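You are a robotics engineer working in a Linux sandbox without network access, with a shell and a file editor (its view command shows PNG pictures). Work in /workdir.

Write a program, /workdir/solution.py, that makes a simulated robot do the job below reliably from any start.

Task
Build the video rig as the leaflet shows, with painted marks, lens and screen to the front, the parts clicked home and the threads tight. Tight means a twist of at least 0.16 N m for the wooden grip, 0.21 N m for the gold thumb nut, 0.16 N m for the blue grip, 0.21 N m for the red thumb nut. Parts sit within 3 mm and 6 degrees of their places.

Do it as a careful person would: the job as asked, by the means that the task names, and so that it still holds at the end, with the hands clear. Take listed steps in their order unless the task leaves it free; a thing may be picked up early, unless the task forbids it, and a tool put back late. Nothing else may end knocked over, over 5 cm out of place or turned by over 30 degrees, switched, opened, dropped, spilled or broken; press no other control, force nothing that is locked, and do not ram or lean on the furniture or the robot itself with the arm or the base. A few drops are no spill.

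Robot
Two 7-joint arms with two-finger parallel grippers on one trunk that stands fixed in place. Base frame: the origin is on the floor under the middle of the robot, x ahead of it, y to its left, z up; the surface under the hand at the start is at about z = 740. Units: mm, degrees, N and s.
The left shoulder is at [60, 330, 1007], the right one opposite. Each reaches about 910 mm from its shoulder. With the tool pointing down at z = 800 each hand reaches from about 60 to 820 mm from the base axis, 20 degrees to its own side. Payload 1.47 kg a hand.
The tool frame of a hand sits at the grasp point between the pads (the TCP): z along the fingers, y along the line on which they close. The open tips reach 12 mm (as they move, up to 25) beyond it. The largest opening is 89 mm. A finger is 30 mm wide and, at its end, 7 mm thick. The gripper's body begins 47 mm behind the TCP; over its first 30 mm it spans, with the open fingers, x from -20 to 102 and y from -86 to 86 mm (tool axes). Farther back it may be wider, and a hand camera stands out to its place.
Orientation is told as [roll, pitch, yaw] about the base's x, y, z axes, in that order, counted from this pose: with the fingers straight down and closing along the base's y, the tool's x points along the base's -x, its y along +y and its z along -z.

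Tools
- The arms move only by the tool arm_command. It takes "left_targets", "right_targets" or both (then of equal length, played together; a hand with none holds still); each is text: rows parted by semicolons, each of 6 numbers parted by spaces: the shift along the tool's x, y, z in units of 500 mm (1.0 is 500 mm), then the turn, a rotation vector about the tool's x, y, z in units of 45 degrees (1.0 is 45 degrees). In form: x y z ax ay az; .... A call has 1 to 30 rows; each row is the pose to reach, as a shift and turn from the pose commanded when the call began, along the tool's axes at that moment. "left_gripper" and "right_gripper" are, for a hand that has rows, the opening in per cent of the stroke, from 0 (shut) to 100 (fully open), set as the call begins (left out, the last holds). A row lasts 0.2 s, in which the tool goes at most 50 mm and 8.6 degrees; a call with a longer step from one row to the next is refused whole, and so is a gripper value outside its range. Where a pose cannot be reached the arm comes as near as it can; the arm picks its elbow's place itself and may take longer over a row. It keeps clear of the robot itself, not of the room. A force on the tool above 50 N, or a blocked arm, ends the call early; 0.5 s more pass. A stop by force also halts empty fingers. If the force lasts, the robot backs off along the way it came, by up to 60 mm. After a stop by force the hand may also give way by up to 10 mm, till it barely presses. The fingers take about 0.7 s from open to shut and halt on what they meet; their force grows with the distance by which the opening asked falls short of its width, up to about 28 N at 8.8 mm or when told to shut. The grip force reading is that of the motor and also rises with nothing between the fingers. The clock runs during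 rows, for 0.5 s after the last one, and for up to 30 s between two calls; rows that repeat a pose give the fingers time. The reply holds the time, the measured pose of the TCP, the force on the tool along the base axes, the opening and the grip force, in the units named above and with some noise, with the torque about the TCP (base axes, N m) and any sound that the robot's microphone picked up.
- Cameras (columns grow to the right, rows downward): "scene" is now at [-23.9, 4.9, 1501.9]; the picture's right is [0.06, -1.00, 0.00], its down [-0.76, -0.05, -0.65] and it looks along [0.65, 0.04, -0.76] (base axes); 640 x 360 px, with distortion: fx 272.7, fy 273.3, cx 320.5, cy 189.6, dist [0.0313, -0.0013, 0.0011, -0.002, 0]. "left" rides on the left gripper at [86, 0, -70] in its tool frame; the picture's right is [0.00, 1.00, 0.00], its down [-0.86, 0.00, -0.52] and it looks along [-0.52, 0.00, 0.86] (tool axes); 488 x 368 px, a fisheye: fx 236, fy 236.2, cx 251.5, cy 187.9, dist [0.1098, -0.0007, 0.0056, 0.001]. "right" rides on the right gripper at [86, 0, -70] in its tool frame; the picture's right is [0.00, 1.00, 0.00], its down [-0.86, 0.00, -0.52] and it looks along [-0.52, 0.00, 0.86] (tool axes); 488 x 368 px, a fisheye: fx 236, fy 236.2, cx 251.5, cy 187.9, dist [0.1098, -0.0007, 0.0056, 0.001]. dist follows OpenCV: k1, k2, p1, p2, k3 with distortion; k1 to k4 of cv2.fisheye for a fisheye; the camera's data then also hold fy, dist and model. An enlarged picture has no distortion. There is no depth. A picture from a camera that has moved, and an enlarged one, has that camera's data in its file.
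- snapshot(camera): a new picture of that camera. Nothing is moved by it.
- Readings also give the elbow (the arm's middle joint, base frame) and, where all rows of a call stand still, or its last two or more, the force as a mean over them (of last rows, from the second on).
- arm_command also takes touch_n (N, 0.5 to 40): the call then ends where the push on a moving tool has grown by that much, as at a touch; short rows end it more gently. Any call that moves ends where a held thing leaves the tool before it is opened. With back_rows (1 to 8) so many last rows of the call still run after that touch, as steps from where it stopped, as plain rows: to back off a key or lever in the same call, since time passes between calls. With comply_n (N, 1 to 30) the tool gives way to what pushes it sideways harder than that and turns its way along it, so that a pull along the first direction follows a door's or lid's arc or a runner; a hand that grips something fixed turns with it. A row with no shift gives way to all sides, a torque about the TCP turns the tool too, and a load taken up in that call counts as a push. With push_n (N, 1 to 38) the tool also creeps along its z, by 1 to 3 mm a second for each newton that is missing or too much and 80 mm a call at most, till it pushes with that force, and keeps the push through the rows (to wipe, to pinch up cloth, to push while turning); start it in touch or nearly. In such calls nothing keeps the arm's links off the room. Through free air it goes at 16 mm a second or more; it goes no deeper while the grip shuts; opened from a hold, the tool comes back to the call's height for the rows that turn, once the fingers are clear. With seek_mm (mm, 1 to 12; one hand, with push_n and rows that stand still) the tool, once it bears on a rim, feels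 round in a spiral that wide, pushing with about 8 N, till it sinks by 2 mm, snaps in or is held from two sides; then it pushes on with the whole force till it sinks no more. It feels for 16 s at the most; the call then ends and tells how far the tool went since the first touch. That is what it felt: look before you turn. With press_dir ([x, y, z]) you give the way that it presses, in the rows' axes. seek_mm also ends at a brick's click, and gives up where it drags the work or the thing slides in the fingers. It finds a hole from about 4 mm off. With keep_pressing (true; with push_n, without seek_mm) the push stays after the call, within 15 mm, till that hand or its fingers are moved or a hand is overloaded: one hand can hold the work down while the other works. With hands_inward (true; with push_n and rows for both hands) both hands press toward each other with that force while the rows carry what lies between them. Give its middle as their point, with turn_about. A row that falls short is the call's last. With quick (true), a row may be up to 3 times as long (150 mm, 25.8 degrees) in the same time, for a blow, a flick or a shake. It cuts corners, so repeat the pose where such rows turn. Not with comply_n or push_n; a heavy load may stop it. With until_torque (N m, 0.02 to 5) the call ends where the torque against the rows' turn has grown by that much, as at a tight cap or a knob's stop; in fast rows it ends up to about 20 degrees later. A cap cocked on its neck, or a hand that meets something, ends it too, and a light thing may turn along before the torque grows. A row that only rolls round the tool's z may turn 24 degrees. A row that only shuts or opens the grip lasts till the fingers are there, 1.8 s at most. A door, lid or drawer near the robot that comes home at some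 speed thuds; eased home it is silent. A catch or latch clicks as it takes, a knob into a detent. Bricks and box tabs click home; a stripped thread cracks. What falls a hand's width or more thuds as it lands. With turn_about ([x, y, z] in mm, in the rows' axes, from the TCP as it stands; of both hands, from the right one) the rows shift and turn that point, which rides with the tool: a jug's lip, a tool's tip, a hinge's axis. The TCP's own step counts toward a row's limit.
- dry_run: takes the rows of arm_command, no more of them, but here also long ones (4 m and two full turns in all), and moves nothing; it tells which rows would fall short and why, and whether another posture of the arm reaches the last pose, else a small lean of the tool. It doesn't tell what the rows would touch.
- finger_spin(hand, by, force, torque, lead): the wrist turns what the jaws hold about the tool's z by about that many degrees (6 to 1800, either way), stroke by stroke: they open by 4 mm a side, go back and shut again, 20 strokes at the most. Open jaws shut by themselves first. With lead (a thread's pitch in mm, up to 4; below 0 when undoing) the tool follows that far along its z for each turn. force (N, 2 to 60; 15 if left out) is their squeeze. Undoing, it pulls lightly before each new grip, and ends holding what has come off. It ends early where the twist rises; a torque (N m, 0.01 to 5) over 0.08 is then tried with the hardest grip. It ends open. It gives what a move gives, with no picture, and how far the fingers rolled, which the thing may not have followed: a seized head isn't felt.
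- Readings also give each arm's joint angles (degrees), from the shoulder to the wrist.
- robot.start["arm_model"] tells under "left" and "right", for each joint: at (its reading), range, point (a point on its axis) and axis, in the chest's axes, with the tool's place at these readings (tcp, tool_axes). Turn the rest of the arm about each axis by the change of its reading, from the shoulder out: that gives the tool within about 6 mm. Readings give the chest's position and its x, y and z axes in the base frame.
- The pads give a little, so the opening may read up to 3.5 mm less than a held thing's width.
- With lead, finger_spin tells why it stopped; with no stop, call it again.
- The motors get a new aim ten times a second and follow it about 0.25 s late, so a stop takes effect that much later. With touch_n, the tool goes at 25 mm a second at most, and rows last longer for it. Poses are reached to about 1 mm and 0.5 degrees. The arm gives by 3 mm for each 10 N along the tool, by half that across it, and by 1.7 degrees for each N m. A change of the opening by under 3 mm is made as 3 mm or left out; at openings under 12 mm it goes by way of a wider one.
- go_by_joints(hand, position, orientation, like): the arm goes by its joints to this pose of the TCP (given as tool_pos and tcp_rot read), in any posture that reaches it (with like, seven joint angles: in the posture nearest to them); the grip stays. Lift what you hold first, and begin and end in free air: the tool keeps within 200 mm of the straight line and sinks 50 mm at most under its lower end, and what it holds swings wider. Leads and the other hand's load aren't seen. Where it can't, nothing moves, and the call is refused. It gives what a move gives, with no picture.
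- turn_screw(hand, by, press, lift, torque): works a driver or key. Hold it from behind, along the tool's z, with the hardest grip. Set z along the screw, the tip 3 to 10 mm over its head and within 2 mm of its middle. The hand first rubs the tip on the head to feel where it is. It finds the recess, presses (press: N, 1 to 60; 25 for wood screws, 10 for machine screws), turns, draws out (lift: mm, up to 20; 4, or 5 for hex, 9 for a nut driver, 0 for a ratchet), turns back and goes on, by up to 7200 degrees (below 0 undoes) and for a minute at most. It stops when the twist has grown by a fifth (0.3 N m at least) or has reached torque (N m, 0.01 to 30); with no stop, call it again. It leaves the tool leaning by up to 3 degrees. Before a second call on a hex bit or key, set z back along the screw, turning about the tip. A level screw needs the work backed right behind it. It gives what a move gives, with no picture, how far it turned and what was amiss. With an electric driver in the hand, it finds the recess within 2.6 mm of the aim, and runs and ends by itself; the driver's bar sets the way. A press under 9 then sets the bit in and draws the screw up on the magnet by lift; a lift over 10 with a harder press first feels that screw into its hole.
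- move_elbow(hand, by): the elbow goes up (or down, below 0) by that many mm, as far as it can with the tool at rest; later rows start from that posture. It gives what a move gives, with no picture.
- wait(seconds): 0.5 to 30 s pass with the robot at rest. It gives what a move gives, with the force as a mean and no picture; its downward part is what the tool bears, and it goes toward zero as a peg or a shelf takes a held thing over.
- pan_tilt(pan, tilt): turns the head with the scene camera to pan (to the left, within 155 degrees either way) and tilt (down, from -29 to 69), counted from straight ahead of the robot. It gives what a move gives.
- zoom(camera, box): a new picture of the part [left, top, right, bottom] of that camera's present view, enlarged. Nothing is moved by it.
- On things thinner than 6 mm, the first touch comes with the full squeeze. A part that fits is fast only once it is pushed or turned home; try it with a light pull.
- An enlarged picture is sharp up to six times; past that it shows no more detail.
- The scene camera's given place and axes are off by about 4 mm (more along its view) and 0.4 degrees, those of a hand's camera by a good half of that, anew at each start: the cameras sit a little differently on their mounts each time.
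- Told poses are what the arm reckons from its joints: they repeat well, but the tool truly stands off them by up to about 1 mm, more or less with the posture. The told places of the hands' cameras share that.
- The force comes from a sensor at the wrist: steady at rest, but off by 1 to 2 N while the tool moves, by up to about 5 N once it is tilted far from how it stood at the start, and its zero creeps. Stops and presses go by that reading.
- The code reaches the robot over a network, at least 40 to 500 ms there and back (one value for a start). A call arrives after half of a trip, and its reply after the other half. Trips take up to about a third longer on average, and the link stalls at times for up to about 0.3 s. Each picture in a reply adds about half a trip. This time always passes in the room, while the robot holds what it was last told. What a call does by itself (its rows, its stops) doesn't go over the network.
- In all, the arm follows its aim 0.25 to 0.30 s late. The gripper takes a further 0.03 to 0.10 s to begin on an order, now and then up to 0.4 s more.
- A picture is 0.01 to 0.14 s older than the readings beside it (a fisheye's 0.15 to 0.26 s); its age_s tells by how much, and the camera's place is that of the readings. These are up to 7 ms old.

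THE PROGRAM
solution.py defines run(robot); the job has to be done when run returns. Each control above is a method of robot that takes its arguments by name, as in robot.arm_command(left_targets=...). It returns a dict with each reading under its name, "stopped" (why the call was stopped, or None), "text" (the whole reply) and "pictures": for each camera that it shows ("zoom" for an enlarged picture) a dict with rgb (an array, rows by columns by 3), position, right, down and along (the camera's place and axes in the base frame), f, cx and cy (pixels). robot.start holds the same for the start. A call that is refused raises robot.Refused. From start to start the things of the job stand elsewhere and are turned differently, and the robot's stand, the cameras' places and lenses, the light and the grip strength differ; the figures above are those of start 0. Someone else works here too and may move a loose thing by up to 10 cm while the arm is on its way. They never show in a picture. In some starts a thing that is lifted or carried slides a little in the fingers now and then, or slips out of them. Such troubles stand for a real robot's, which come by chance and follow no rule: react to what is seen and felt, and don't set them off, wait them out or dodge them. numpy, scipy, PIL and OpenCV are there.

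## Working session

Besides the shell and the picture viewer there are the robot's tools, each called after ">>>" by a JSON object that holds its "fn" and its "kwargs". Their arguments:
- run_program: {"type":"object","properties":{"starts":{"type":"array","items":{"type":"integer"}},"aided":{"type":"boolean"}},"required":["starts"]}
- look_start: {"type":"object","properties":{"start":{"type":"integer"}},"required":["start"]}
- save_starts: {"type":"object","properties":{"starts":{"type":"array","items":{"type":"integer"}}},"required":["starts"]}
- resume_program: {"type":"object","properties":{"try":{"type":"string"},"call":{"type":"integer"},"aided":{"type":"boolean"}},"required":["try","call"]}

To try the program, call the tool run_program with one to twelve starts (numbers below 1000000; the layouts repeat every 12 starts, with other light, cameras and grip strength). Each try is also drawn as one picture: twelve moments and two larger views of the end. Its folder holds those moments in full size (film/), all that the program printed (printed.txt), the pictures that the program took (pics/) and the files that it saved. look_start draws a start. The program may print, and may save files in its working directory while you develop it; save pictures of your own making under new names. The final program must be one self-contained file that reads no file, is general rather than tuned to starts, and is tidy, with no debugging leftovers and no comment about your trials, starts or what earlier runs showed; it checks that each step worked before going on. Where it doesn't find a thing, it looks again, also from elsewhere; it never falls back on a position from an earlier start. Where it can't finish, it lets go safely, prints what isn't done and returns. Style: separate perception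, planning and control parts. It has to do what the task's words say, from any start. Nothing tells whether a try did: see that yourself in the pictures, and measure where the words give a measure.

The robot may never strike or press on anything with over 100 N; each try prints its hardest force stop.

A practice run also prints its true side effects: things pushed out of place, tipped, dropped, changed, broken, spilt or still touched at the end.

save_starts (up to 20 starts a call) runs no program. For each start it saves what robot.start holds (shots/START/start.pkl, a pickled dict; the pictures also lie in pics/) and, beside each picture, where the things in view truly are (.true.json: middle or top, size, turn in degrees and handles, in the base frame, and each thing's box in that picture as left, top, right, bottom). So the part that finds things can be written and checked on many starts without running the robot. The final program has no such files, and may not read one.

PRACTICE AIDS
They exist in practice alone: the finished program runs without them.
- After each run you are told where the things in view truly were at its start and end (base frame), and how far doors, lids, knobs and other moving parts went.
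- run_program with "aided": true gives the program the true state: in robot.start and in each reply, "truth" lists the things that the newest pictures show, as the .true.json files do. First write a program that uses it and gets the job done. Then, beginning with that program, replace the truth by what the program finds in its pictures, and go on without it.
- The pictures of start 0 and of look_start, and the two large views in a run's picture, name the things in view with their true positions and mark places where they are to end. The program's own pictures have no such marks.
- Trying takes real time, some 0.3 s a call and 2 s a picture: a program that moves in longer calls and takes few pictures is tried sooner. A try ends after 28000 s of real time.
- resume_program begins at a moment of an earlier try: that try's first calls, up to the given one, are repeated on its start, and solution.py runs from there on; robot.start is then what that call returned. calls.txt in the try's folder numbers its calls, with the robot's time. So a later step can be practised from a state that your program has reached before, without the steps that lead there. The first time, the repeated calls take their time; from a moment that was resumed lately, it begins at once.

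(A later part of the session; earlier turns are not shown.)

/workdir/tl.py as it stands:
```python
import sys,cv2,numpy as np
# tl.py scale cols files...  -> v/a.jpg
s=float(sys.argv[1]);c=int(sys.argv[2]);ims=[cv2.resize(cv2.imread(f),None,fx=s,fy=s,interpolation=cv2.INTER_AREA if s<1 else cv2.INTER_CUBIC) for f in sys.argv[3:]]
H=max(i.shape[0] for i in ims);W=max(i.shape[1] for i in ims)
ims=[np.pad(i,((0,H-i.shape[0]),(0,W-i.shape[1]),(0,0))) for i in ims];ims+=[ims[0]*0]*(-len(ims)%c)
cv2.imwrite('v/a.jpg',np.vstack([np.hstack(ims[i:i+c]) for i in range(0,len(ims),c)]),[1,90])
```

```bash
cd /workdir && cat src/h_job.py
```

```text
# ======================================================================================================
# The job
# ======================================================================================================

TABLE_LEVEL = 740.0
BUILD_X = 592.0             # the base plate is drawn this near, so that both arms reach the top of the rig
TORQUE_MARGIN = 1.5         # threads are tightened this much beyond what they need


class Blocked(Trouble):
    """No grasp of a part is free."""


class RigMoved(Trouble):
    """The pictures do not show the rig where it was."""


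class Survey:
    """Looks the table over with all three cameras."""

    def __init__(self, arms, eyes):
        self.arms, self.eyes = arms, eyes

    def overview(self, region):
        """Views of a region from the head and from above; the hands begin and end parked."""
        pictures = self.eyes.tiles("scene", region, (TABLE_LEVEL, TABLE_LEVEL + 110), 3, 2)
        for hand in HANDS:
            middle = np.mean(region[1]) + SIDE[hand] * np.ptp(region[1]) / 4
            for x, tilt in ((520, 10), (640, 30)):
                R = rot(-tilt * Y) @ rot(180 * Z) @ DOWN
                self.arms.go_by_joints(hand, pose((x, middle, 1180) - R @ HAND_CAMERA[:3, 3], R))
                pictures += [self.eyes.picture(hand, np.array([left, 30]), np.array([left + 186, 216])) for left in (70, 247)]
            self.arms.go_by_joints(hand, parked(hand))
        return pictures

    def plate_views(self, plate, ground):
        """Close pictures of the base plate from many sides, by both hands."""
        target, pictures = apply(plate.pose, 12 * Z), []
        for hand in HANDS:
            tools = viewpoints(hand, target, 300, Obstacles(ground, [plate.skin]))
            for tool in sorted(varied(tools[(tools[:, 2, 3] > 935) & (tools[:, 0, 3] < 700)], 4), key=lambda T: posture(hand, T)[1]):
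                above = shifted(tool, (-30, 0, 70))
                self.arms.go_by_joints(hand, above)
                self.arms.follow(hand, np.array([*line(above, tool), tool]))
                pictures.append(self.eyes.close_up(hand, target, 135))
                self.arms.move(hand, above)
            self.arms.go_by_joints(hand, parked(hand))
        return pictures

    def first_look(self):
        """Finds the ground, the base plate and the parts, and on the way how the cameras sit."""
        for hand in HANDS:
            self.arms.go_by_joints(hand, parked(hand))
        self.eyes.face_table()
        pictures = self.overview(((330, 900), (-560, 600)))
        ground = find_ground([Evidence(picture) for picture in pictures], TABLE_LEVEL)
        views = [Evidence(picture, ground) for picture in pictures]
        sighting = find_upright(PLATE, views, ground, [], ((450, 800), (-300, 300)))
        if sighting is None:
            raise Trouble("the base plate is not in view")
        close = [self.eyes.close_up("scene", sighting.thing.middle, 110)] + self.plate_views(sighting.thing, ground)
        pairs = [(picture, plate_in(picture, ground, sighting.thing)) for picture in close]
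        pairs = [pair for pair in pairs if pair[1] is not None]
        if len(pairs) < 5:
            raise Trouble("the base plate is not seen well enough")
        where, self.eyes.mounts = calibrate(pairs, TABLE_LEVEL)
        for picture in pictures:
            picture.pose = picture.told @ self.eyes.mounts[picture.camera]
        plate = Thing(PLATE, where)
        ground = find_ground([Evidence(picture) for picture in pictures], where[2, 3] - MAT_THICKNESS)
        scene = Scene(ground, {PLATE: plate}, {}, [], np.zeros((0, 3)), pose((min(BUILD_X, where[0, 3]), *where[1:3, 3])))
        views = [Evidence(picture, ground, [plate]) for picture in pictures]
        leaflet = find_upright(LEAFLET, views, ground, [plate], ((700, 1000), (-300, 300)))
        if leaflet:
            scene.fixtures.append(leaflet.thing)
            for view in views:
                view.claim(leaflet.thing)
        sides = ground.mat(110)[:, 1]
        found = find_all(KIT, views, ground, scene.things(), ((320, 920), (sides.min(), sides.max())))
        scene.loose = {thing.part: thing for thing in found}
        scene.clutter = find_clutter(views, ground, scene.things(), ((260, 1000), (-800, 800)))
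        return scene


class Builder:
    """Puts the parts in, one after the other, checking each step."""

    def __init__(self, arms, eyes, scene):
        self.arms, self.eyes, self.scene = arms, eyes, scene
        self.hands = Hands(arms, scene)
        self.home = scene.rig[PLATE].pose
        self.oriented = set()       # the parts whose marks have been made out
        self.fast = set()           # the parts that have clicked home or been screwed tight
        self.pull_out = set()       # the parts that sit badly and have to be put in anew
        self.shunned = []           # grasps that failed, as hand and tool pose

    # ---- Looking

    def pictures(self, hand, place, radius):
        return [self.eyes.close_up(camera, place, radius) for camera in (hand, "scene")]

    def views(self, pictures, part):
        """The evidence of these pictures about a part."""
        views = [Evidence(picture, self.scene.ground, self.scene.things(part, PLATE)) for picture in pictures]
        for view in views:
            view.count_as_ground(self.scene.rig[PLATE])
        return views

    def note(self, thing, views):
        """Takes down where a loose part lies and which way it faces."""
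        thing, sure = facing(thing, views, self.scene.things(thing.part))
        self.scene.loose[thing.part] = thing
        self.scene.lost.pop(thing.part, None)
        if sure:
            self.oriented.add(thing.part)
        return thing

    def look_again(self, hand, part):
        """Looks at a loose part from where the hand is; it may have been moved."""
        scene, thing = self.scene, self.scene.loose[part]
        views = self.views(self.pictures(hand, thing.middle, part.shape.radius + 28), part)
        seen = recheck(thing, views, scene.floor(thing.skin[:, 2].min() + 6), scene.things(part))
        return self.note(seen, views) if seen else self.search(part)

    def look_round(self, place, radius, count):
        """Pictures of a place from the head and from several sides."""
        hand = min(HANDS, key=lambda h: np.linalg.norm(place - shoulder(h)) - 60 * (not self.hands.is_parked(h)))
        pictures = []
        for tool in varied(viewpoints(hand, place, 130 + 1.3 * radius, self.scene.obstacles()), count):
            with suppress(Trouble):
                self.hands.travel(hand, tool, STROKE)
                pictures.append(self.eyes.close_up(hand, place, radius))
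        self.hands.park(hand)
        return pictures + [self.eyes.close_up("scene", place, radius)]

    def search(self, part):
        """Finds a part that is not where it was: first at its seat, then round its last place, then on the whole table."""
        scene = self.scene
        if part in scene.loose:
            scene.lost[part] = scene.loose.pop(part)
        lost, found = scene.lost.get(part), None
        if lost and PARTS[part.parent] in scene.rig and misfit(lost, scene.seat(part))[0] < 12:
            views = self.views(self.look_round(lost.middle, part.shape.radius + 40, 2), part)
            guess = fit_at_seat(lost, scene.seat(part), views, scene.things())
            if guess:
                return self.note(guess.things[0], views)
        self.oriented.discard(part)
        if lost:
            place = np.r_[lost.middle[:2], scene.ground.level + 20]
            found = self.find_among(self.look_round(place, 130 + part.shape.radius / 2, 3), part, around(place, 150))
        if not found:
            region = (240, 1020), (-780, 780)
            for hand in HANDS:
                self.hands.park(hand)
            found = self.find_among(Survey(self.arms, self.eyes).overview(region), part, region)
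        if not found:
            raise Trouble("it is nowhere to be seen")
        return found

    def find_among(self, pictures, part, region):
        """Looks for a part in these pictures, on the ground and on the rig, and makes sure of it from nearby."""
        scene = self.scene
        views = self.views(pictures, part)
        sightings = [find(part, views, scene.floor(level), scene.things(), region) for level in (0, np.inf)]
        for sighting in sorted(filter(None, sightings), key=lambda s: -s.merit):
            thing = sighting.thing
            views = self.views(self.look_round(thing.middle, part.shape.radius + 28, 2), part)
            seen = recheck(thing, views, scene.floor(thing.skin[:, 2].min() + 6), scene.things())
            if seen:
                return self.note(seen, views)
        return None

    def make_out_mark(self, part):
        """Looks at a part from the sides where its mark may be, till it is sure which way it faces."""
        scene = self.scene
        for twin in part.twins if len(part.twins) > 1 else ():
            thing = scene.loose[part]
            if part in self.oriented:
                break
            place, normal = apply(thing.pose @ twin, part.mark_place), (thing.pose @ twin)[:3, :3] @ part.mark_normal
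            options = []
            for hand in HANDS if normal[2] > -0.3 else ():
                for tool in viewpoints(hand, place, 190, scene.obstacles(), (35, 50, 70)):
                    eye = (tool @ HAND_CAMERA)[:3, 3]
                    options.append((angle(eye - place, normal) + np.linalg.norm(place - shoulder(hand)) / 15, hand, tool, eye))
            for _, hand, tool, eye in sorted(options, key=lambda option: option[0]):
                if angle(eye - place, normal) < 62 and unhidden((place + 2 * normal)[None], eye, scene.things(part))[0]:
                    self.hands.travel(hand, tool, STROKE)
                    self.look_again(hand, part)
                    break

    def look_in_hand(self, place, radius):
        """Sees how the held part lies in the hand; returns the guess of it and the views."""
        grip, scene = self.hands.grip, self.scene
        tool = self.arms.tool(grip.hand)
        views = [Evidence(picture) for picture in self.pictures(grip.hand, place, radius)]
        guess = fit_in_hand(self.hands.held(), tool, views, scene.things())
        if guess.support > 0.4:
            grip.load.pose = inv(tool) @ guess.pose
        return guess, views

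    def find_rig(self, pictures, others=()):
        """Brings the rig's place up to date."""
        scene = self.scene
        if not fit_rig(scene, pictures, [*scene.loose.values(), *others]):
            raise RigMoved("the rig is not where it was")

    def search_rig(self):
        """Looks for the rig with the head and from several sides."""
        scene, plate = self.scene, self.scene.rig[PLATE]
        for hand in HANDS:
            self.hands.park(hand)
        pictures = self.eyes.tiles("scene", around(plate.middle, 260), (plate.middle[2], plate.middle[2] + 200), 2, 1)
        views = [Evidence(picture, scene.ground, scene.fixtures) for picture in pictures]
        sighting = find_upright(whole_rig(scene), views, scene.ground, [], around(plate.middle, 120))
        if sighting and sighting.quality > 0.5:
            scene.move_rig(sighting.thing.pose)
        fit_rig(scene, self.look_round(plate.middle + 40 * Z, 170, 2), scene.loose.values())

    # ---- Moving loose parts

    def plan(self, part, aside):
        for spread in (11.0, 6.0):
            planner = Regrasps(self.scene.loose[part], self.scene, self.shunned, spread)
            transfer = planner.first_transfer(aside)
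            if transfer:
                return transfer
            if np.isinf(planner.costs[1]).all():
                raise Trouble("the fingers have no room at its seat")
        raise Blocked("no grasp is free")

    def pick_up(self, part, aside=False):
        """Takes a part as its next transfer demands, after a fresh look; returns that transfer."""
        scene, hands = self.scene, self.hands
        if part not in scene.loose:
            self.search(part)
        for _ in range(5):
            transfer = self.plan(part, aside)
            hand, grasp = transfer.hand, transfer.grasp
            try:
                hands.travel(hand, backed(transfer.source @ grasp.pose, STANDOFF), grasp.width + transfer.spread)
                stand = self.arms.tool(hand)
                sources = self.look_again(hand, part).pose @ part.spins
                source = sources[gap(sources, transfer.source)[1].argmin()]
                tool = source @ grasp.pose
                if (np.less(gap(tool, transfer.source @ grasp.pose), (9, 10)).all() and gap(stand, self.arms.tool(hand))[0] < 1
                        and np.isfinite(table_cost(scene.obstacles(part), hand, tool, grasp.width, transfer.spread - 2))):
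                    hands.take(hand, Thing(part, source), grasp)
                    return transfer
            except Slipped:
                raise
            except Trouble:
                self.shunned.append((hand, transfer.source @ grasp.pose))
                raise
        raise Trouble("it does not lie as it seemed to")

    def put_down(self, target=None):
        """Puts the held part down in this pose, or else wherever that is easiest."""
        hands, scene, grip = self.hands, self.scene, self.hands.grip
        for _ in range(3):
            if target is None or not fits_there(grip, target, scene):
                target = easiest_rest(grip, hands.held(), scene)
            above = shifted(target, 14 * Z)
            hands.travel(grip.hand, above @ inv(grip.load.pose))
            self.look_in_hand(hands.held().middle, grip.load.part.shape.radius + 15)
            if np.less(gap(hands.held().pose, above), (9, 8)).all() and fits_there(grip, target, scene):
                break
        hands.set_down(target)

    def persist(self, step, tries):
        """Repeats a step till it tells that it is done, clearing up after each trouble."""
        trouble = Trouble("it took too many moves")
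        for _ in range(tries):
            try:
                if step():
                    return
            except Trouble as latest:
                trouble = latest
                self.recover(trouble)
        raise trouble

    def recover(self, trouble):
        """Gets the hands free and empty, and finds what has gone astray."""
        hands, scene = self.hands, self.scene
        for _ in range(3):
            with suppress(Trouble):
                if hands.grip:
                    self.get_rid()
                for hand in HANDS:
                    if scene.obstacles().room(hand, self.arms.tool(hand), self.arms.opening(hand)) < 12:
                        hands.withdraw(hand)
                break
        with suppress(Trouble):
            if isinstance(trouble, RigMoved):
                self.search_rig()
            for part in list(scene.lost) if isinstance(trouble, Slipped) else ():
                self.search(part)

    def get_rid(self):
        """Puts down what is held; if it is caught in the rig, it is left there."""
        hands, part = self.hands, self.hands.grip.load.part
        parent = self.scene.rig.get(PARTS[part.parent])
        beside, height, _ = misfit(hands.held(), self.scene.seat(part)) if parent else (np.inf, 0, 0)
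        if hands.lift(max(part.entry + 20 - height, 10) if beside < 15 else 15):
            self.put_down()
        else:
            hands.let_go()

    def move_aside(self, part, depth=0):
        """Puts a part down somewhere free; tells whether that is done, or only room was made for it."""
        try:
            transfer = self.pick_up(part, aside=True)
        except Blocked:
            if depth > 1:
                raise
            return self.make_room(part, depth + 1)
        self.put_down(transfer.target)
        return True

    def make_room(self, part, depth=0):
        """Moves away a neighbour that keeps the fingers from a part."""
        for other in neighbours(self.scene.loose[part], self.scene):
            with suppress(Blocked):
                self.move_aside(other.part, depth + 1)
                return False
        raise Blocked("no grasp is free")

    def clear_away(self, bar_too, *but):
        """Moves the parts that lie where the rig will need the room."""
        for part in list(self.scene.loose):
            if part not in but and in_the_way(self.scene.loose[part].skin, self.scene, bar_too).any():
                self.persist(partial(self.move_aside, part), 5)

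    # ---- Moving the base plate

    def draw_plate_near(self):
        """Takes the base plate by its front frame and slides it to the site."""
        arms, hands, scene = self.arms, self.hands, self.scene
        plate, width = scene.rig[PLATE], 60.4
        if np.less(gap(plate.pose, scene.site), (10, 3)).all():
            return True
        hand = "left" if plate.pose[1, 3] > 0 else "right"
        grasp = upright_tool((FRONT_X, 0, 12 + fingertip(width + 10)), 90 * SIDE[hand])
        hands.travel(hand, backed(plate.pose @ grasp, STANDOFF), width + 10)
        self.find_rig(self.pictures(hand, plate.middle, 130))
        arms.move(hand, backed(plate.pose @ grasp, 7), 20)
        arms.move(hand, backed(plate.pose @ grasp, -4), 1.2, touch_n=3)
        arms.move(hand, backed(arms.tool(hand), fingertip(width) - fingertip(width + 10) + 1.6))
        arms.stay(hand, 1, width - 10)
        if abs(arms.opening(hand) - width) < 4:
            held = inv(arms.tool(hand)) @ plate.pose
            arms.move(hand, scene.site @ inv(held), 6, touch_n=25)
            scene.move_rig(arms.tool(hand) @ held)
        arms.stay(hand, 1, width + 10)
        hands.withdraw(hand, STANDOFF)
        self.find_rig(self.pictures(hand, plate.middle, 130))
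        return np.less(gap(plate.pose, scene.site), (10, 3)).all()

    def push_plate_back(self):
        """Slides the rig back to where the base plate lay; tells whether it is there."""
        hands, plate = self.hands, self.scene.rig[PLATE]
        if np.less(gap(plate.pose, self.home), (2.5, 1.2)).all():
            return True
        for hand in HANDS:
            hands.park(hand)
        for hand in HANDS:
            hands.go(hand, shifted(plate.pose @ pushing_pose(hand), -16 * plate.pose[:3, 0]), 0)
        for goal in (self.home @ pose(-6 * X), self.home):
            self.find_rig([self.eyes.close_up(camera, plate.middle, 150) for camera in ("scene",) + HANDS])
            hands.push_plate(goal)
        for hand in HANDS:
            hands.withdraw(hand, STANDOFF)
        self.find_rig([self.eyes.close_up(camera, plate.middle, 150) for camera in ("scene",) + HANDS])
        return np.less(gap(plate.pose, self.home), (25, 10)).all()

    # ---- Building

    def aim(self, target):
        """Brings the held part over its seat and lines it up by eye; returns the seat."""
        hands, scene, grip = self.hands, self.scene, self.hands.grip
        part = grip.load.part
        parent, hover = PARTS[part.parent], pose((part.entry + HOVER) * Z)
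        hands.travel(grip.hand, shifted(target @ hover @ inv(grip.load.pose), 10 * Z))
        for _ in range(4):
            mouth = apply(scene.seat(part), (part.entry + 0.35 * part.shape.high[2]) * Z)
            guess, views = self.look_in_hand(mouth, part.shape.radius + 32)
            pictures = [view.picture for view in views]
            if guess.support < 0.4 or gap(facing(guess.things[0], views, scene.things())[0].pose, guess.pose)[1] > 90:
                raise Trouble("it is not in the hand as it should be")
            self.find_rig(pictures, guess.things)
            seats = fit_pair(guess, scene.rig[parent], pictures, scene.things(parent)) @ part.spins
            seat = seats[gap(seats, guess.pose)[1].argmin()]
            grip.load.pose = inv(self.arms.tool(grip.hand)) @ guess.pose
            off, turn = gap(guess.pose, seat @ hover)
            if off < 2.5 and turn < 2:
                return seat
            tool = seat @ hover @ inv(grip.load.pose)
            if turn > 25 or not reaches(grip.hand, tool, 2, 160) or scene.obstacles().room(grip.hand, tool, grip.grasp.width) < 1:
                break
            self.arms.follow(grip.hand, np.array([*line(self.arms.tool(grip.hand), tool, 10), tool]))
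            hands.check_grip()
        raise Trouble("it cannot be lined up in this grasp")

    def put_in(self, target):
        """Puts the held part into its seat and lets go; tells whether it is built in."""
        hands, scene, grip = self.hands, self.scene, self.hands.grip
        part, hand = grip.load.part, grip.hand
        seat = self.aim(target)
        rise = letting_go(scene.obstacles(), hand, seat @ inv(grip.load.pose), grip.grasp.width, part, -0.3)[1]
        if rise is None:
            raise Trouble("the fingers have no room at the seat")
        fast = hands.insert(seat, rise)
        if part.joint == "thread":
            fast = hands.screw_on(TORQUE_MARGIN * part.tight)
        else:
            hands.let_go()
        if fast:
            self.fast.add(part)
        hands.withdraw(hand)
        return self.secure(part, hand)

    def look_at_seat(self, hand, part):
        """Sees how a part sits that was left at its seat; returns that seat."""
        scene, thing = self.scene, self.scene.loose[part]
        place, radius = apply(scene.seat(part), (part.entry + part.shape.high[2]) / 2 * Z), part.shape.radius + 30
        pictures = self.pictures(hand, place, radius) if hand else self.look_round(place, radius, 2)
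        self.find_rig(pictures)
        guess = fit_at_seat(thing, scene.seat(part), self.views(pictures, part), scene.things(part))
        if guess is None and hand:
            return self.look_at_seat(None, part)
        if guess is None:
            self.fast.discard(part)
            scene.lost[part] = scene.loose.pop(part)
            raise Trouble("it is not in its seat")
        parent = PARTS[part.parent]
        seat = fit_pair(guess, scene.rig[parent], pictures, scene.things(part, parent))
        scene.loose[part] = guess.things[0]
        return seat

    def secure(self, part, hand=None):
        """Checks a part that is in its seat, and drives it home if need be; tells whether it is built in."""
        scene = self.scene
        for attempt in range(3):
            seat = self.look_at_seat(hand, part)
            thing = scene.loose[part]
            if np.less(misfit(thing, seat), (3, 3, 5.5) if part in self.fast else (2.5, 2.2, 4.5)).all():
                if part in self.fast or part.joint == "slide":
                    scene.rig[part] = Thing(part, scene.seat(part))
                    del scene.loose[part]
                    return True
            self.fast.discard(part)
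            if attempt == 2 or not in_mouth(thing, seat):
                break
            hand = self.tighten(part) if part.joint == "thread" else self.press(part, seat, hand)
        self.pull_out.add(part)
        return False

    def press(self, part, seat, hand):
        """Presses a part home with shut fingertips; returns the hand that did it."""
        scene, thing = self.scene, self.scene.loose[part]
        hand, tool = plan_press(Thing(part, seat), scene.obstacles(part), [hand, OTHER[hand]] if hand else list(HANDS))
        self.hands.travel(hand, shifted(tool, (max(misfit(thing, seat)[1], 0) + 9) * Z), 0)
        if self.hands.press_home(hand, tool, (7, 15, 23, 30, 36) if part.joint == "click" else (7,)):
            self.fast.add(part)
        return hand

    def tighten(self, part):
        """Takes a part that stands on its thread and screws it tight; returns the hand that did it."""
        transfer = Regrasps(self.scene.loose[part], self.scene).search(0)
        if transfer is None:
            raise Trouble("no grasp is free")
        hand, grasp = transfer.hand, transfer.grasp
        self.hands.travel(hand, backed(transfer.source @ grasp.pose, STANDOFF), grasp.width + transfer.spread)
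        self.hands.grasp(hand, Thing(part, transfer.source), grasp)
        if self.hands.screw_on(TORQUE_MARGIN * part.tight):
            self.fast.add(part)
        self.hands.withdraw(hand)
        return hand

    def advance(self, part):
        """Takes a part one transfer further; tells whether it is built in."""
        scene = self.scene
        if part not in scene.loose:
            self.search(part)
        if in_mouth(scene.loose[part], scene.seat(part)) and part not in self.pull_out:
            return self.secure(part)
        self.pull_out.discard(part)
        self.make_out_mark(part)
        try:
            transfer = self.pick_up(part)
        except Blocked:
            return self.make_room(part)
        try:
            return self.put_in(transfer.target) if transfer.final else self.put_down(transfer.target)
        except Trouble as trouble:
            if not isinstance(trouble, Slipped):
                self.shunned.append((transfer.hand, transfer.target @ transfer.grasp.pose))
            raise

    def build_in(self, part):
        if part is BAR:
            self.clear_away(True, part)
        self.shunned.clear()
        self.persist(partial(self.advance, part), 9)


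def run(robot):
    arms = Arms(robot)
    eyes = Eyes(arms)
    builder = Builder(arms, eyes, Survey(arms, eyes).first_look())
    builder.clear_away(False)
    builder.persist(builder.draw_plate_near, 4)
    for part in KIT:
        builder.build_in(part)
```

```bash
cd /workdir && cat devrun.py dbg.py lg.sh kv.py edit1.py build.py
```

```text
"""dev wrapper: logging, checkpoints, overlays. solution.py = `from devrun import run`"""
import sys,os,pickle,time,traceback,types,io
sys.path.insert(0,'/workdir')
import rig
from rig import *
import dd
CFG={};exec(open('/workdir/dev.cfg').read(),CFG)
LOG=open('log.txt','w',buffering=1)
def f1(v):return '('+' '.join('%.1f'%x for x in np.ravel(v))+')'
class St:n=0;t=0;truth={};builder=None;depth=0;short=[];z0=None
def log(*a):print(St.n,*a,file=LOG)
class Proxy:
    def __init__(s,r):s.r=r;s.start=r.start;s.Refused=r.Refused
    def __getattr__(s,name):
        def f(**k):
            try:r=getattr(s.r,name)(**k)
            except s.r.Refused as e:St.n+=1;log('  REFUSED',name,e);raise
            St.n+=1
            for t in r.get('truth',[]) or []:St.truth[t['name']]=t
            if name in('zoom','snapshot'):return r
            if name=='dry_run':
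                if 'short' in r['text']:log('  DRY',r['text'][:200],[f1(St.last[h+'_joint angles']) for h in HANDS if h+'_targets' in k])
                return r
            St.last=r
            St.t=r.get('t',St.t)
            hs=[h for h in HANDS if h+'_targets' in k or k.get('hand')==h]
            o={a:(round(b,1) if isinstance(b,float) else b) for a,b in k.items() if not a.endswith('targets') and a not in('hand','comply_n','position','orientation','like','press_dir')}
            keys=('t:','left_','right_','chest','head ')
            ex=[re.sub(r'stopped in row (\d+).*by as much.*',r'touch\1',x)[:110] for x in r['text'].split('\n') if x and not x.startswith(keys) and 'joints allow' not in x]
            for h in hs:log('  ',h[0],name[:4] if name!='arm_command' else 'r%d'%(k[h+'_targets'].count(';')+1),' '.join('%s=%s'%(a.replace(h+'_',''),b) for a,b in o.items()),f1(r[h+'_tool_pos']) if St.z0 is None else '@'+f1(r[h+'_tool_pos']-St.z0),f1(r[h+'_tcp_rot']),'F',f1(r[h+'_contact_force']),'T'+' '.join('%.2f'%x for x in r[h+'_ft_torque']) if 'push_n' in k or name=='finger_spin' else '','w',r[h+'_gripper_width'],*ex)
            return r
        return f
class Pk(pickle.Pickler):
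    def persistent_id(s,o):
        if isinstance(o,Part) and (o.name in PARTS or o is LEAFLET):return o.name
        if isinstance(o,Proxy):return '@robot'
def dump(o,fn):
    with open(fn,'wb') as f:Pk(f).dump(o)
def undump(fn,robot=None):
    class U(pickle.Unpickler):
        def persistent_load(s,n):return robot if n=='@robot' else PARTS.get(n,LEAFLET)
    return U(open(fn,'rb')).load()
def err(t):
    tr=St.truth.get(dd.NM.get(t.part.name,t.part.name))
    if not tr:return ''
    v=apply(t.pose,t.part.shape.vertices);return 'err'+f1((v.min(0)+v.max(0))/2-tr['centre'])
def desc(t):return '%s %s up%s yaw %.0f %s'%(t.part.name[:6],f1(t.middle),'('+' '.join('%.2f'%x for x in t.pose[2,:3])+')',np.degrees(np.arctan2(-t.pose[0,1],t.pose[1,1])),err(t))
def overlay(tag,pics,things):
    ims=[]
    for p in pics[:4]:
        im=dd.draw(p,things,im=(255*(p.rgb/255.)**.65).astype(np.uint8));im=dd.up(p,im) if p.camera!='scene' else im
        c=np.zeros((488,im.shape[1],3),np.uint8);c[:min(488,im.shape[0])]=im[:488];ims.append(c)
    os.makedirs('ov',exist_ok=True);cv2.imwrite('ov/%04d_%s.jpg'%(St.n,tag),np.hstack(ims)[...,::-1])
def wrap(owner,name,after=None,before=None):
    f=getattr(owner,name)
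    def g(*a,**k):
        if before:before(*a,**k)
        t=time.process_time()
        try:r=f(*a,**k)
        except Trouble as e:
            St.z0=None
            if not getattr(e,'told',0):e.told=1;log('TROUBLE in',name,':',e);St.short.append('%d %s:%s'%(St.n,name,str(e)[:60]))
            raise
        if after:after(r,*a,**k)
        return r
    setattr(owner,name,g)
def keep(tag,*o):
    if CFG.get('keep'):
        os.makedirs('k',exist_ok=True)
        def strip(p):
            q=copy.copy(p);q.__dict__.pop('smooth',None);return q
        dump([[strip(p) for p in x] if isinstance(x,list) and x and isinstance(x[0],Picture) else x for x in o],'k/%04d_%s.pkl'%(St.n,tag))
def a_recheck(r,thing,views,ground,others):
    pics=[v.picture for v in views]
    log(' recheck',desc(r) if r else 'NONE','moved'+f1(gap(r.pose@r.part.spins@pose(r.part.shape.middle),thing.pose@pose(r.part.shape.middle))[0].min()) if r else '');overlay('look',pics,[r or thing]);keep('look',thing,pics,ground,others)
wrap(rig,'recheck',a_recheck)
def a_facing(r,thing,views,others):
    if thing.part.mark:log(' facing',f1([mark_shown(Thing(thing.part,thing.pose@T),views,others) for T in thing.part.twins]),'sure' if r[1] else 'unsure')
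wrap(rig,'facing',a_facing)
def a_inhand(g,thing,tool,views,others):
    a,b=inv(tool)@thing.pose,inv(tool)@g.pose;m=thing.part.shape.middle
    log(' inhand sup %.2f seen %.0f'%(g.support,g.seen),'d',f1(apply(b,m)-apply(a,m)),f1(rotvec(b[:3,:3]@a[:3,:3].T)),'doubt',f1(g.doubt),err(g.things[0]));overlay('hand',[v.picture for v in views],g.things);keep('hand',thing,tool,[v.picture for v in views],others)
wrap(rig,'fit_in_hand',a_inhand)
def a_rig(r,scene,pics,others):log(' rig',r,f1(scene.rig[PLATE].pose[:3,3]),'%.1f'%rotvec(scene.rig[PLATE].pose[:3,:3])[2],err(scene.rig[PLATE]))
wrap(rig,'fit_rig',a_rig)
def a_pair(r,held,parent,pics,others):
    nom=parent.pose@pose(held.things[0].part.seat);seats=r@held.things[0].part.spins;S=seats[gap(seats,held.pose)[1].argmin()];d=inv(S)@held.pose
    log(' pair seat-nominal',f1((inv(nom)@r)[:3,3]),f1(rotvec((inv(nom)@r)[:3,:3])),'held-seat',f1(held.pose[:3,3]-S[:3,3]),f1(rotvec(held.pose[:3,:3]@S[:3,:3].T)))
    overlay('pair',pics,held.things+[Thing(parent.part,r@inv(pose(held.things[0].part.seat)))])
wrap(rig,'fit_pair',a_pair)
def a_plan(tr,s,part,aside):
    a,b=tr.source@tr.grasp.pose,tr.target@tr.grasp.pose
    log('PLAN',part.name,tr.hand,'xyz'[np.abs(tr.grasp.pose[:3,1]).argmax()],tr.grasp.width,'lean %.0f/%.0f'%(lean(a),lean(b)),'final' if tr.final else 'to '+f1(tr.target[:3,3]),'cost %.1f'%tr.cost,'centre',f1(tr.grasp.centre))
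wrap(Builder,'plan',a_plan)
def b_insert(s,seat,rise):St.z0=(seat@inv(s.grip.load.pose))[:3,3];log(' insert rise',rise,'tool at seat',f1(St.z0))
def a_insert(r,s,seat,rise):St.z0=None;log(' inserted',r,'height %.1f'%s.height(seat))
wrap(Hands,'insert',a_insert,b_insert)
def a_seat(g,thing,seat,views,others):
    log(' atseat',thing.part.name,'sup %.2f col %.2f'%(g.support,colours_shown(g.things[0],views,others)) if g else 'NONE',err(g.things[0]) if g else '',St.truth.get(dd.NM.get(thing.part.name,thing.part.name),{}).get('foot_top_z'));keep('seat',thing,seat,[v.picture for v in views],others)
    if not g:overlay('seat',[v.picture for v in views],[thing])
wrap(rig,'fit_at_seat',a_seat)
wrap(Builder,'look_at_seat',lambda r,s,hand,part:log(' INSPECT',part.name,'fast',part in s.fast,f1(misfit(s.scene.loose[part],r))))
wrap(Hands,'press_home',lambda r,*a:log(' pressed',r),lambda s,h,tool,f:log(' press at',f1(tool[:3,3])))
for o,ns in((Hands,'go take set_down screw_on engage'),(Builder,'search find_rig aim put_in put_down pick_up recover persist get_rid secure')):
    for n in ns.split():wrap(o,n)
class Stop(BaseException):pass
Arms.pressing=0.0
def check(tag):
    dump((St.builder,St.n),'ck_%s.pkl'%tag);log('CHECKPOINT',tag,'t %.0f cpu %.0f'%(St.t,time.process_time()))
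    if tag==CFG.get('until'):raise Stop()
def run(robot):
    px=Proxy(robot);t0=time.time()
    try:
        if CFG.get('resume') and robot.start.get('t',1)!=0:
            b,St.n=undump(CFG['resume'],px);St.builder=b
            for k,v in Builder(b.arms,b.eyes,b.scene).__dict__.items():b.__dict__.setdefault(k,v)
            b.scene.__dict__.setdefault('lost',{})
        else:
            arms=Arms(px);eyes=Eyes(arms);St.builder=b=Builder(arms,eyes,Survey(arms,eyes).first_look())
            for t in b.scene.things():log('  found',desc(t))
            check('s')
        if 'script' in CFG:CFG['script'](b,globals())
        else:
            if len(b.scene.rig)==1:b.clear_away(False);b.persist(b.draw_plate_near,4)
            for i,part in enumerate(KIT):
                if part in b.scene.rig or PARTS[part.parent] not in b.scene.rig or i in CFG.get('skip',()):continue
                if part is BAR and not(KIT[9] in b.scene.rig and KIT[10] in b.scene.rig):continue
                check('%02d'%i);log('=====',part.name)
                try:b.build_in(part)
                except Trouble as e:
                    log('FAILED',part.name,e);St.short.append('FAILED '+part.name)
                    if b.hands.grip:raise
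            check('20')
            b.persist(b.push_plate_back,3);[b.hands.park(h) for h in HANDS];log('HOME',f1(gap(b.scene.rig[PLATE].pose,b.home)))
    except Stop:pass
    except Exception:log(traceback.format_exc());print(traceback.format_exc()[-500:])
    print('built',len(St.builder.scene.rig)-1 if St.builder else None,'calls',St.n,'real %.0f'%(time.time()-t0),'; '.join(x for x in St.short if not x[0].isdigit()),'troubles',sum(x[0].isdigit() for x in St.short))
def true(b,*names,tag=None):
    p=b.eyes.close_up('scene',b.scene.rig[PLATE].middle+60*Z,170)
    for n in names:
        t=St.truth.get(dd.NM.get(n,n));log('TRUE',n,t and {k:v for k,v in t.items() if k not in('name','box')})
    if tag:overlay(tag,[p],[])
import os,sys
os.makedirs('/tmp/w',exist_ok=True);_c=os.getcwd();os.chdir('/tmp/w')
from devrun import *
os.chdir(_c)
def show(pics,things,others=(),fn='v/a.jpg',s=1.0,reach=.8):
    ims=[]
    for p in pics:
        im=cv2.resize((255*(p.rgb/255.)**.65).astype(np.uint8),None,fx=s,fy=s,interpolation=cv2.INTER_CUBIC)
        for t in things:
            pts,al,ln=model_lines(t,p,[o for o in list(things)+list(others) if o is not t])
            if not len(pts):continue
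            px,gr=p.project(pts);n=unit(np.cross(pts-p.eye,al))@p.pose[:3,:2]
            off,st=p.nearest_edges(px,unit(n),max(2,int(np.ceil(reach/gr.mean()))))
            for q,o,w,g in zip(px,off,st,gr):
                cv2.circle(im,tuple(np.round(((q+.5)*s-.5)*8).astype(int)),10,(0,255,0) if w>.4 and abs(o*g)<.4+.5*g else (255,0,255),-1,cv2.LINE_AA,3)
        ims.append(im)
    H=max(i.shape[0] for i in ims)
    cv2.imwrite(fn,np.hstack([np.pad(i,((0,H-i.shape[0]),(0,0),(0,0))) for i in ims])[...,::-1],[1,92])
#!/bin/bash
# lg.sh RUN : the story of a run, without moves
grep -E "PLAN|TROUBLE|=====|FAILED|INSPECT|DRY|REFUSED|HOME|inserted|pressed|NONE|Error" runs/$1/log.txt | cut -c1-${2:-130} | uniq -f1 -c | sed 's/^ *1 //;s/^ *//'
from dbg import *
# kv.py scale files(k pickles) : raw pictures, brightened
s=float(sys.argv[1]);ims=[]
for f in sys.argv[2:]:
    f,_,which=f.partition(':')
    o=undump(f);pics=[x for x in o if isinstance(x,list) and x and isinstance(x[0],Picture)][0]
    for i,p in enumerate(pics):
        if which and str(i) not in which:continue
        im=(255*(p.rgb/255.)**.65).astype(np.uint8);k=s*400/im.shape[0]
        ims.append(cv2.resize(im,None,fx=k,fy=k,interpolation=cv2.INTER_AREA if k<1 else cv2.INTER_CUBIC)[:int(400*s)-1])
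cv2.imwrite('v/a.jpg',np.hstack(ims)[...,::-1],[1,92])
import re
def sub(fn,a,b):
    s=open(fn).read();assert s.count(a)==1,(fn,a,s.count(a));open(fn,'w').write(s.replace(a,b))
def cut(fn,a,z,b):
    s=open(fn).read();i=s.index(a);j=s.index(z,i) if z else len(s);open(fn,'w').write(s[:i]+b+s[j:])
import glob,sys
def text(upto='z'):
    return ''.join(open(f).read() for f in sorted(glob.glob('/workdir/src/*.py')) if f.split('/')[-1][0]<=upto)
if __name__=='__main__':
    t=text();open('/workdir/rig.py','w').write(t)
    if len(sys.argv)>1:open('/workdir/solution.py','w').write(t)
    print(len(t.split('\n')),'lines')
```

```bash
cd /workdir && grep CHECKPOINT runs/021_start12/log.txt | cut -c1-100 | tr '\n' ';'; echo; ls runs/021_start12/k | tr '\n' ' ' | cut -c1-2500
```

```text
59 CHECKPOINT s t 104 cpu 85;89 CHECKPOINT 00 t 188 cpu 92;140 CHECKPOINT 01 t 281 cpu 105;172 CHECKPOINT 02 t 340 cpu 112;210 CHECKPOINT 03 t 409 cpu 119;481 CHECKPOINT 04 t 955 cpu 164;512 CHECKPOINT 05 t 1004 cpu 168;557 CHECKPOINT 06 t 1088 cpu 181;584 CHECKPOINT 07 t 1136 cpu 185;607 CHECKPOINT 08 t 1176 cpu 191;934 CHECKPOINT 09 t 1861 cpu 307;989 CHECKPOINT 10 t 2061 cpu 316;1020 CHECKPOINT 11 t 2219 cpu 320;1120 CHECKPOINT 12 t 2422 cpu 350;1170 CHECKPOINT 13 t 2660 cpu 358;1203 CHECKPOINT 14 t 2864 cpu 363;1283 CHECKPOINT 15 t 3019 cpu 374;1358 CHECKPOINT 16 t 3172 cpu 390;1867 CHECKPOINT 17 t 4105 cpu 496;1892 CHECKPOINT 18 t 4147 cpu 501;1978 CHECKPOINT 19 t 4323 cpu 520;2007 CHECKPOINT 20 t 4375 cpu 525;
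0063_look.pkl 0072_hand.pkl 0093_look.pkl 0097_look.pkl 0108_hand.pkl 0116_look.pkl 0124_hand.pkl 0127_hand.pkl 0140_seat.pkl 0144_look.pkl 0148_look.pkl 0156_hand.pkl 0159_hand.pkl 0172_seat.pkl 0176_look.pkl 0185_hand.pkl 0188_hand.pkl 0198_seat.pkl 0210_seat.pkl 0214_look.pkl 0218_look.pkl 0227_hand.pkl 0237_look.pkl 0246_hand.pkl 0256_look.pkl 0265_hand.pkl 0268_hand.pkl 0295_seat.pkl 0310_seat.pkl 0325_seat.pkl 0329_look.pkl 0346_seat.pkl 0361_seat.pkl 0376_seat.pkl 0380_look.pkl 0400_seat.pkl 0415_seat.pkl 0430_seat.pkl 0434_look.pkl 0451_seat.pkl 0466_seat.pkl 0481_seat.pkl 0485_look.pkl 0494_hand.pkl 0497_hand.pkl 0500_hand.pkl 0512_seat.pkl 0516_look.pkl 0520_look.pkl 0524_look.pkl 0528_look.pkl 0532_look.pkl 0541_hand.pkl 0544_hand.pkl 0549_hand.pkl 0557_look.pkl 0563_look.pkl 0572_hand.pkl 0575_hand.pkl 0584_seat.pkl 0588_look.pkl 0597_hand.pkl 0600_hand.pkl 0607_seat.pkl 0611_look.pkl 0615_look.pkl 0619_look.pkl 0629_look.pkl 0635_look.pkl 0645_hand.pkl 0648_hand.pkl 0670_seat.pkl 0683_seat.pkl 0687_look.pkl 0698_seat.pkl 0702_look.pkl 0713_seat.pkl 0717_look.pkl 0728_seat.pkl 0732_look.pkl 0743_seat.pkl 0747_look.pkl 0758_seat.pkl 0762_look.pkl 0773_seat.pkl 0777_look.pkl 0788_seat.pkl 0792_look.pkl 0803_seat.pkl 0807_look.pkl 0818_seat.pkl 0822_look.pkl 0833_seat.pkl 0837_look.pkl 0848_seat.pkl 0852_look.pkl 0863_seat.pkl 0867_look.pkl 0894_look.pkl 0898_look.pkl 0907_hand.pkl 0915_look.pkl 0924_hand.pkl 0927_hand.pkl 0934_seat.pkl 0940_look.pkl 0948_hand.pkl 0958_look.pkl 0967_hand.pkl 0970_hand.pkl 0989_seat.pkl 0995_look.pkl 1003_hand.pkl 1006_hand.pkl 1020_seat.pkl 1024_look.pkl 1033_hand.pkl 1043_look.pkl 1055_look.pkl 1067_look.pkl 1080_look.pkl 1089_hand.pkl 1099_look.pkl 1108_hand.pkl 1111_hand.pkl 1120_seat.pkl 1124_look.pkl 1133_hand.pkl 1143_look.pkl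 1152_hand.pkl 1155_hand.pkl 1170_seat.pkl 1176_look.pkl 1185_hand.pkl 1188_hand.pkl 1203_seat.pkl 1209_look.pkl 1213_look.pkl 1217_look.pkl 1226_hand.pkl 1231_hand.pkl 1241_look.pkl 1250_hand.pkl 1253_hand.pkl 1283_seat.pkl 1289_look.pkl 1298_hand.pkl 1308_look.pkl 1317_hand.pkl 1325_look.pkl 1335_hand.pkl 1338_hand.pkl 1358_seat.pkl 1366_look.pkl 1370_look.pkl 1379_hand.pkl 1384_hand.pkl 1394_look.pkl 1400_look.pkl 1410_hand.pkl 1415_hand.pkl 1425_look.pkl 1431_look.pkl 1456_look.pkl 1460_look.pkl 1471_hand.pkl 1476_hand.pkl 1486_look.pkl 1492_look.pkl 1503_hand.pkl 1508_hand.pkl 1518_look.pkl 1545_look.pkl 1549_look.pkl 1560_hand.pkl 1565_hand.pkl 1575_look.pkl 1581_look.pkl 1592_han
```

```bash
cd /workdir && python3 kv.py 0.9 runs/021_start12/k/0218_look.pkl:0 runs/021_start12/k/0237_look.pkl:0 runs/021_start12/k/0256_look.pkl:0 runs/021_start12/k/0268_hand.pkl:0 runs/021_start12/k/0310_seat.pkl:01; grep -E "^(2[1-9][0-9]) .*(PLAN|facing|recheck|inhand)" runs/021_start12/log.txt | cut -c1-150
```

```text
214  recheck orange (600.7 404.0 755.6) up(-1.00 0.00 0.00) yaw 9 err(-0.3 -0.0 0.6) moved(0.8)
214  facing (0.9 0.0 -0.9 0.0) sure
214 PLAN orange battery left y 29.7 lean 0/0 to (384.1 18.9 747.9) cost 12.5 centre (-2.3 0.0 21.8)
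218  recheck orange (600.9 404.0 755.7) up(-1.00 0.00 0.00) yaw 9 err(-0.1 -0.0 0.7) moved(0.2)
218  facing (0.9 0.0 -0.9 0.0) sure
227  inhand sup 0.93 seen 171 d (-0.1 -0.1 0.0) (-0.0 2.7 0.3) doubt (0.4 0.3 0.5 0.6 0.5 0.5) err(0.1 0.4 -0.5)
231 PLAN orange battery right y 29.7 lean 30/60 to (470.0 285.0 740.6) cost 8.9 centre (-4.4 0.0 39.7)
237  recheck orange (396.2 0.4 747.4) up(-1.00 -0.00 0.00) yaw -60 err(0.2 0.4 0.4) moved(0.6)
237  facing (0.9 0.0 -0.9 0.0) sure
246  inhand sup 1.00 seen 87 d (-2.9 0.3 3.4) (-0.3 -0.7 -0.2) doubt (1.1 0.4 1.3 0.6 0.4 0.6) err(1.7 0.5 -4.3)
250 PLAN orange battery left x 14.6 lean 0/0 final cost 1.7 centre (0.0 0.0 40.6)
256  recheck orange (468.7 284.4 762.4) up(0.00 0.00 1.00) yaw 31 err(-0.3 -0.6 0.4) moved(1.6)
256  facing (0.7 0.0 -0.7 0.0) sure
265  inhand sup 0.89 seen 162 d (-0.3 0.4 -1.2) (-0.4 0.2 0.2) doubt (0.6 0.3 0.7 0.5 0.5 0.7) err(-0.2 -0.1 0.7)
265  facing (0.0 0.0 -0.7 0.0) unsure
268  inhand sup 0.85 seen 164 d (0.5 0.3 -0.4) (-0.2 0.1 0.0) doubt (0.6 0.3 0.7 0.6 0.5 0.7) err(-0.2 -0.5 0.5)
268  facing (0.0 0.0 -0.7 0.0) unsure
```

View /workdir/v/a.jpg

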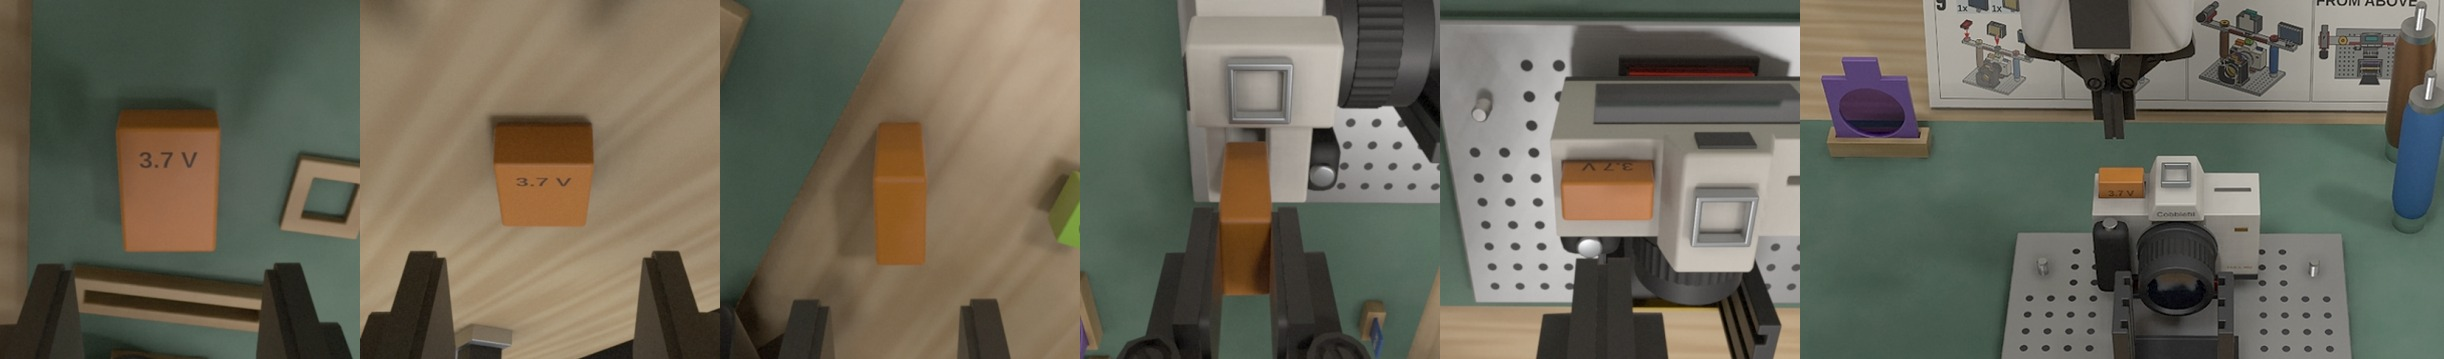

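```bash
cd /workdir && ls runs/021_start12/k | awk -F_ '$1>1860' | tr '\n' ' '; python3 kv.py 0.9 runs/021_start12/k/0524_look.pkl:0 runs/021_start12/k/0528_look.pkl:0 runs/021_start12/k/0532_look.pkl:01 runs/021_start12/k/0541_hand.pkl:01; grep -E "^(5[1-5][0-9]) .*(PLAN|facing|recheck|inhand|TROU)" runs/021_start12/log.txt | cut -c1-150
```

```text
1863_hand.pkl 1871_look.pkl 1880_hand.pkl 1883_hand.pkl 1892_seat.pkl 1896_look.pkl 1900_look.pkl 1909_hand.pkl 1921_look.pkl 1931_hand.pkl 1934_hand.pkl 1958_seat.pkl 1967_seat.pkl 1978_seat.pkl 1982_look.pkl 1991_hand.pkl 1994_hand.pkl 2007_seat.pkl 516  recheck memory (542.6 281.4 763.4) up(0.16 0.04 0.99) yaw 4 err(2.6 1.4 -0.6) moved(3.7)
516  facing (0.9 0.0 0.8 0.0) unsure
520  recheck memory (543.7 280.6 764.5) up(-0.22 -0.02 0.97) yaw -179 err(3.7 0.6 0.5) moved(1.8)
520  facing (0.9 0.5 0.9 0.1) unsure
524  recheck memory (543.9 280.3 764.5) up(-0.24 0.00 0.97) yaw 180 err(3.9 0.3 0.5) moved(0.4)
524  facing (0.9 0.5 0.9 -0.5) unsure
528  recheck memory (543.0 281.6 763.3) up(-0.14 -0.04 0.99) yaw -176 err(3.0 1.6 -0.7) moved(2.0)
528  facing (0.0 0.9 0.0 0.8) unsure
528 PLAN memory card left x 2.1 lean 8/0 final cost 2.2 centre (0.0 0.0 28.6)
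532  recheck memory (538.8 279.1 764.4) up(-0.00 -0.00 1.00) yaw -1 err(-1.2 -0.9 0.4) moved(5.0)
532  facing (0.6 0.0 0.4 0.0) unsure
541  inhand sup 1.00 seen 88 d (-0.1 0.1 -0.3) (-0.1 -0.3 0.0) doubt (1.1 0.3 0.8 0.6 1.9 0.7) err(-0.8 -0.5 0.1)
541  facing (0.0 0.0 -0.6 0.0) unsure
544  inhand sup 0.97 seen 119 d (-0.3 0.2 7.7) (-0.1 -0.9 0.1) doubt (1.1 0.3 0.9 0.5 1.5 0.7) err(-0.4 -1.0 -7.4)
544  facing (-0.6 0.0 0.7 0.0) sure
544 TROUBLE in aim : it is not in the hand as it should be
549  inhand sup 0.92 seen 44 d (-5.8 0.3 0.7) (-0.3 0.6 0.0) doubt (2.7 0.3 2.0 0.5 4.3 0.7) err(-0.8 4.9 -8.2)
557  recheck memory (381.4 -4.5 741.5) up(-1.00 -0.00 0.00) yaw -180 err(-0.6 0.5 0.5) moved(21.2)
557  facing (0.9 0.0 -0.9 0.0) sure
557 TROUBLE in plan : no grasp is free
557 TROUBLE in plan : no grasp is free
557 TROUBLE in plan : no grasp is free
557 TROUBLE in plan : no grasp is free
557 TROUBLE in plan : no grasp is free
557 TROUBLE in plan : no grasp is free
557 TROUBLE in plan : no grasp is free
557 TROUBLE in plan : no grasp is free
557 TROUBLE in persist : no grasp is free
557 PLAN purple filter left y 25.5 lean 15/15 final cost 2.3 centre (0.1 0.0 84.9)
```

View /workdir/v/a.jpg

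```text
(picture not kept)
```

```bash
cd /workdir && grep -E "^(13[5-9][0-9]|14[0-3][0-9]) .*(PLAN|facing|recheck|inhand|TROU)" runs/021_start12/log.txt | cut -c1-150; python3 tl.py 0.6 2 runs/021_start12/ov/0544_hand.jpg runs/021_start12/ov/1366_look.jpg runs/021_start12/ov/1370_look.jpg runs/021_start12/ov/1379_hand.jpg runs/021_start12/ov/1394_look.jpg runs/021_start12/ov/1431_look.jpg
```

```text
1366  recheck monito (699.7 -344.5 785.9) up(0.04 -0.01 1.00) yaw -1  moved(0.9)
1366  facing (0.8 0.0) sure
1366 PLAN monitor right x 15.8 lean 2/0 final cost 0.8 centre (0.0 0.0 60.7)
1370  recheck monito (698.5 -344.6 785.7) up(-0.02 0.01 1.00) yaw -1  moved(1.2)
1370  facing (0.6 0.0) sure
1379  inhand sup 0.74 seen 647 d (-0.5 0.0 -0.1) (0.5 -0.4 0.3) doubt (0.4 0.3 0.7 0.3 0.2 0.3) 
1379  facing (-0.6 0.0) sure
1379 TROUBLE in aim : it is not in the hand as it should be
1384  inhand sup 0.84 seen 473 d (0.8 0.3 -0.1) (-1.2 0.2 -0.2) doubt (0.5 0.3 0.8 0.2 0.2 0.3) 
1388 PLAN monitor right x 15.8 lean 0/0 final cost 0.9 centre (0.0 0.0 60.7)
1394  recheck monito (439.5 -195.2 777.7) up(0.00 0.00 1.00) yaw 0  moved(1.1)
1394  facing (-0.6 0.0) sure
1394 PLAN monitor right x 15.8 lean 0/0 final cost 0.8 centre (0.0 0.0 60.7)
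1400  recheck monito (439.5 -195.2 777.8) up(0.00 0.00 1.00) yaw 180  moved(0.2)
1400  facing (0.0 -0.6) sure
1410  inhand sup 0.61 seen 656 d (-0.3 0.3 0.4) (-1.1 0.2 0.2) doubt (0.4 0.3 0.6 0.3 0.2 0.3) 
1410  facing (-0.6 0.0) sure
1410 TROUBLE in aim : it is not in the hand as it should be
1415  inhand sup 0.65 seen 485 d (-0.5 -0.5 0.3) (1.4 0.5 0.3) doubt (0.4 0.3 0.8 0.3 0.3 0.3) 
1419 PLAN monitor right x 15.8 lean 1/0 final cost 1.0 centre (0.0 0.0 68.1)
1425  recheck monito (440.5 -195.5 777.9) up(0.00 -0.00 1.00) yaw -179  moved(0.6)
1425  facing (0.0 -0.6) sure
1425 PLAN monitor right x 15.8 lean 0/0 final cost 1.1 centre (0.0 0.0 68.1)
1431  recheck NONE 
```

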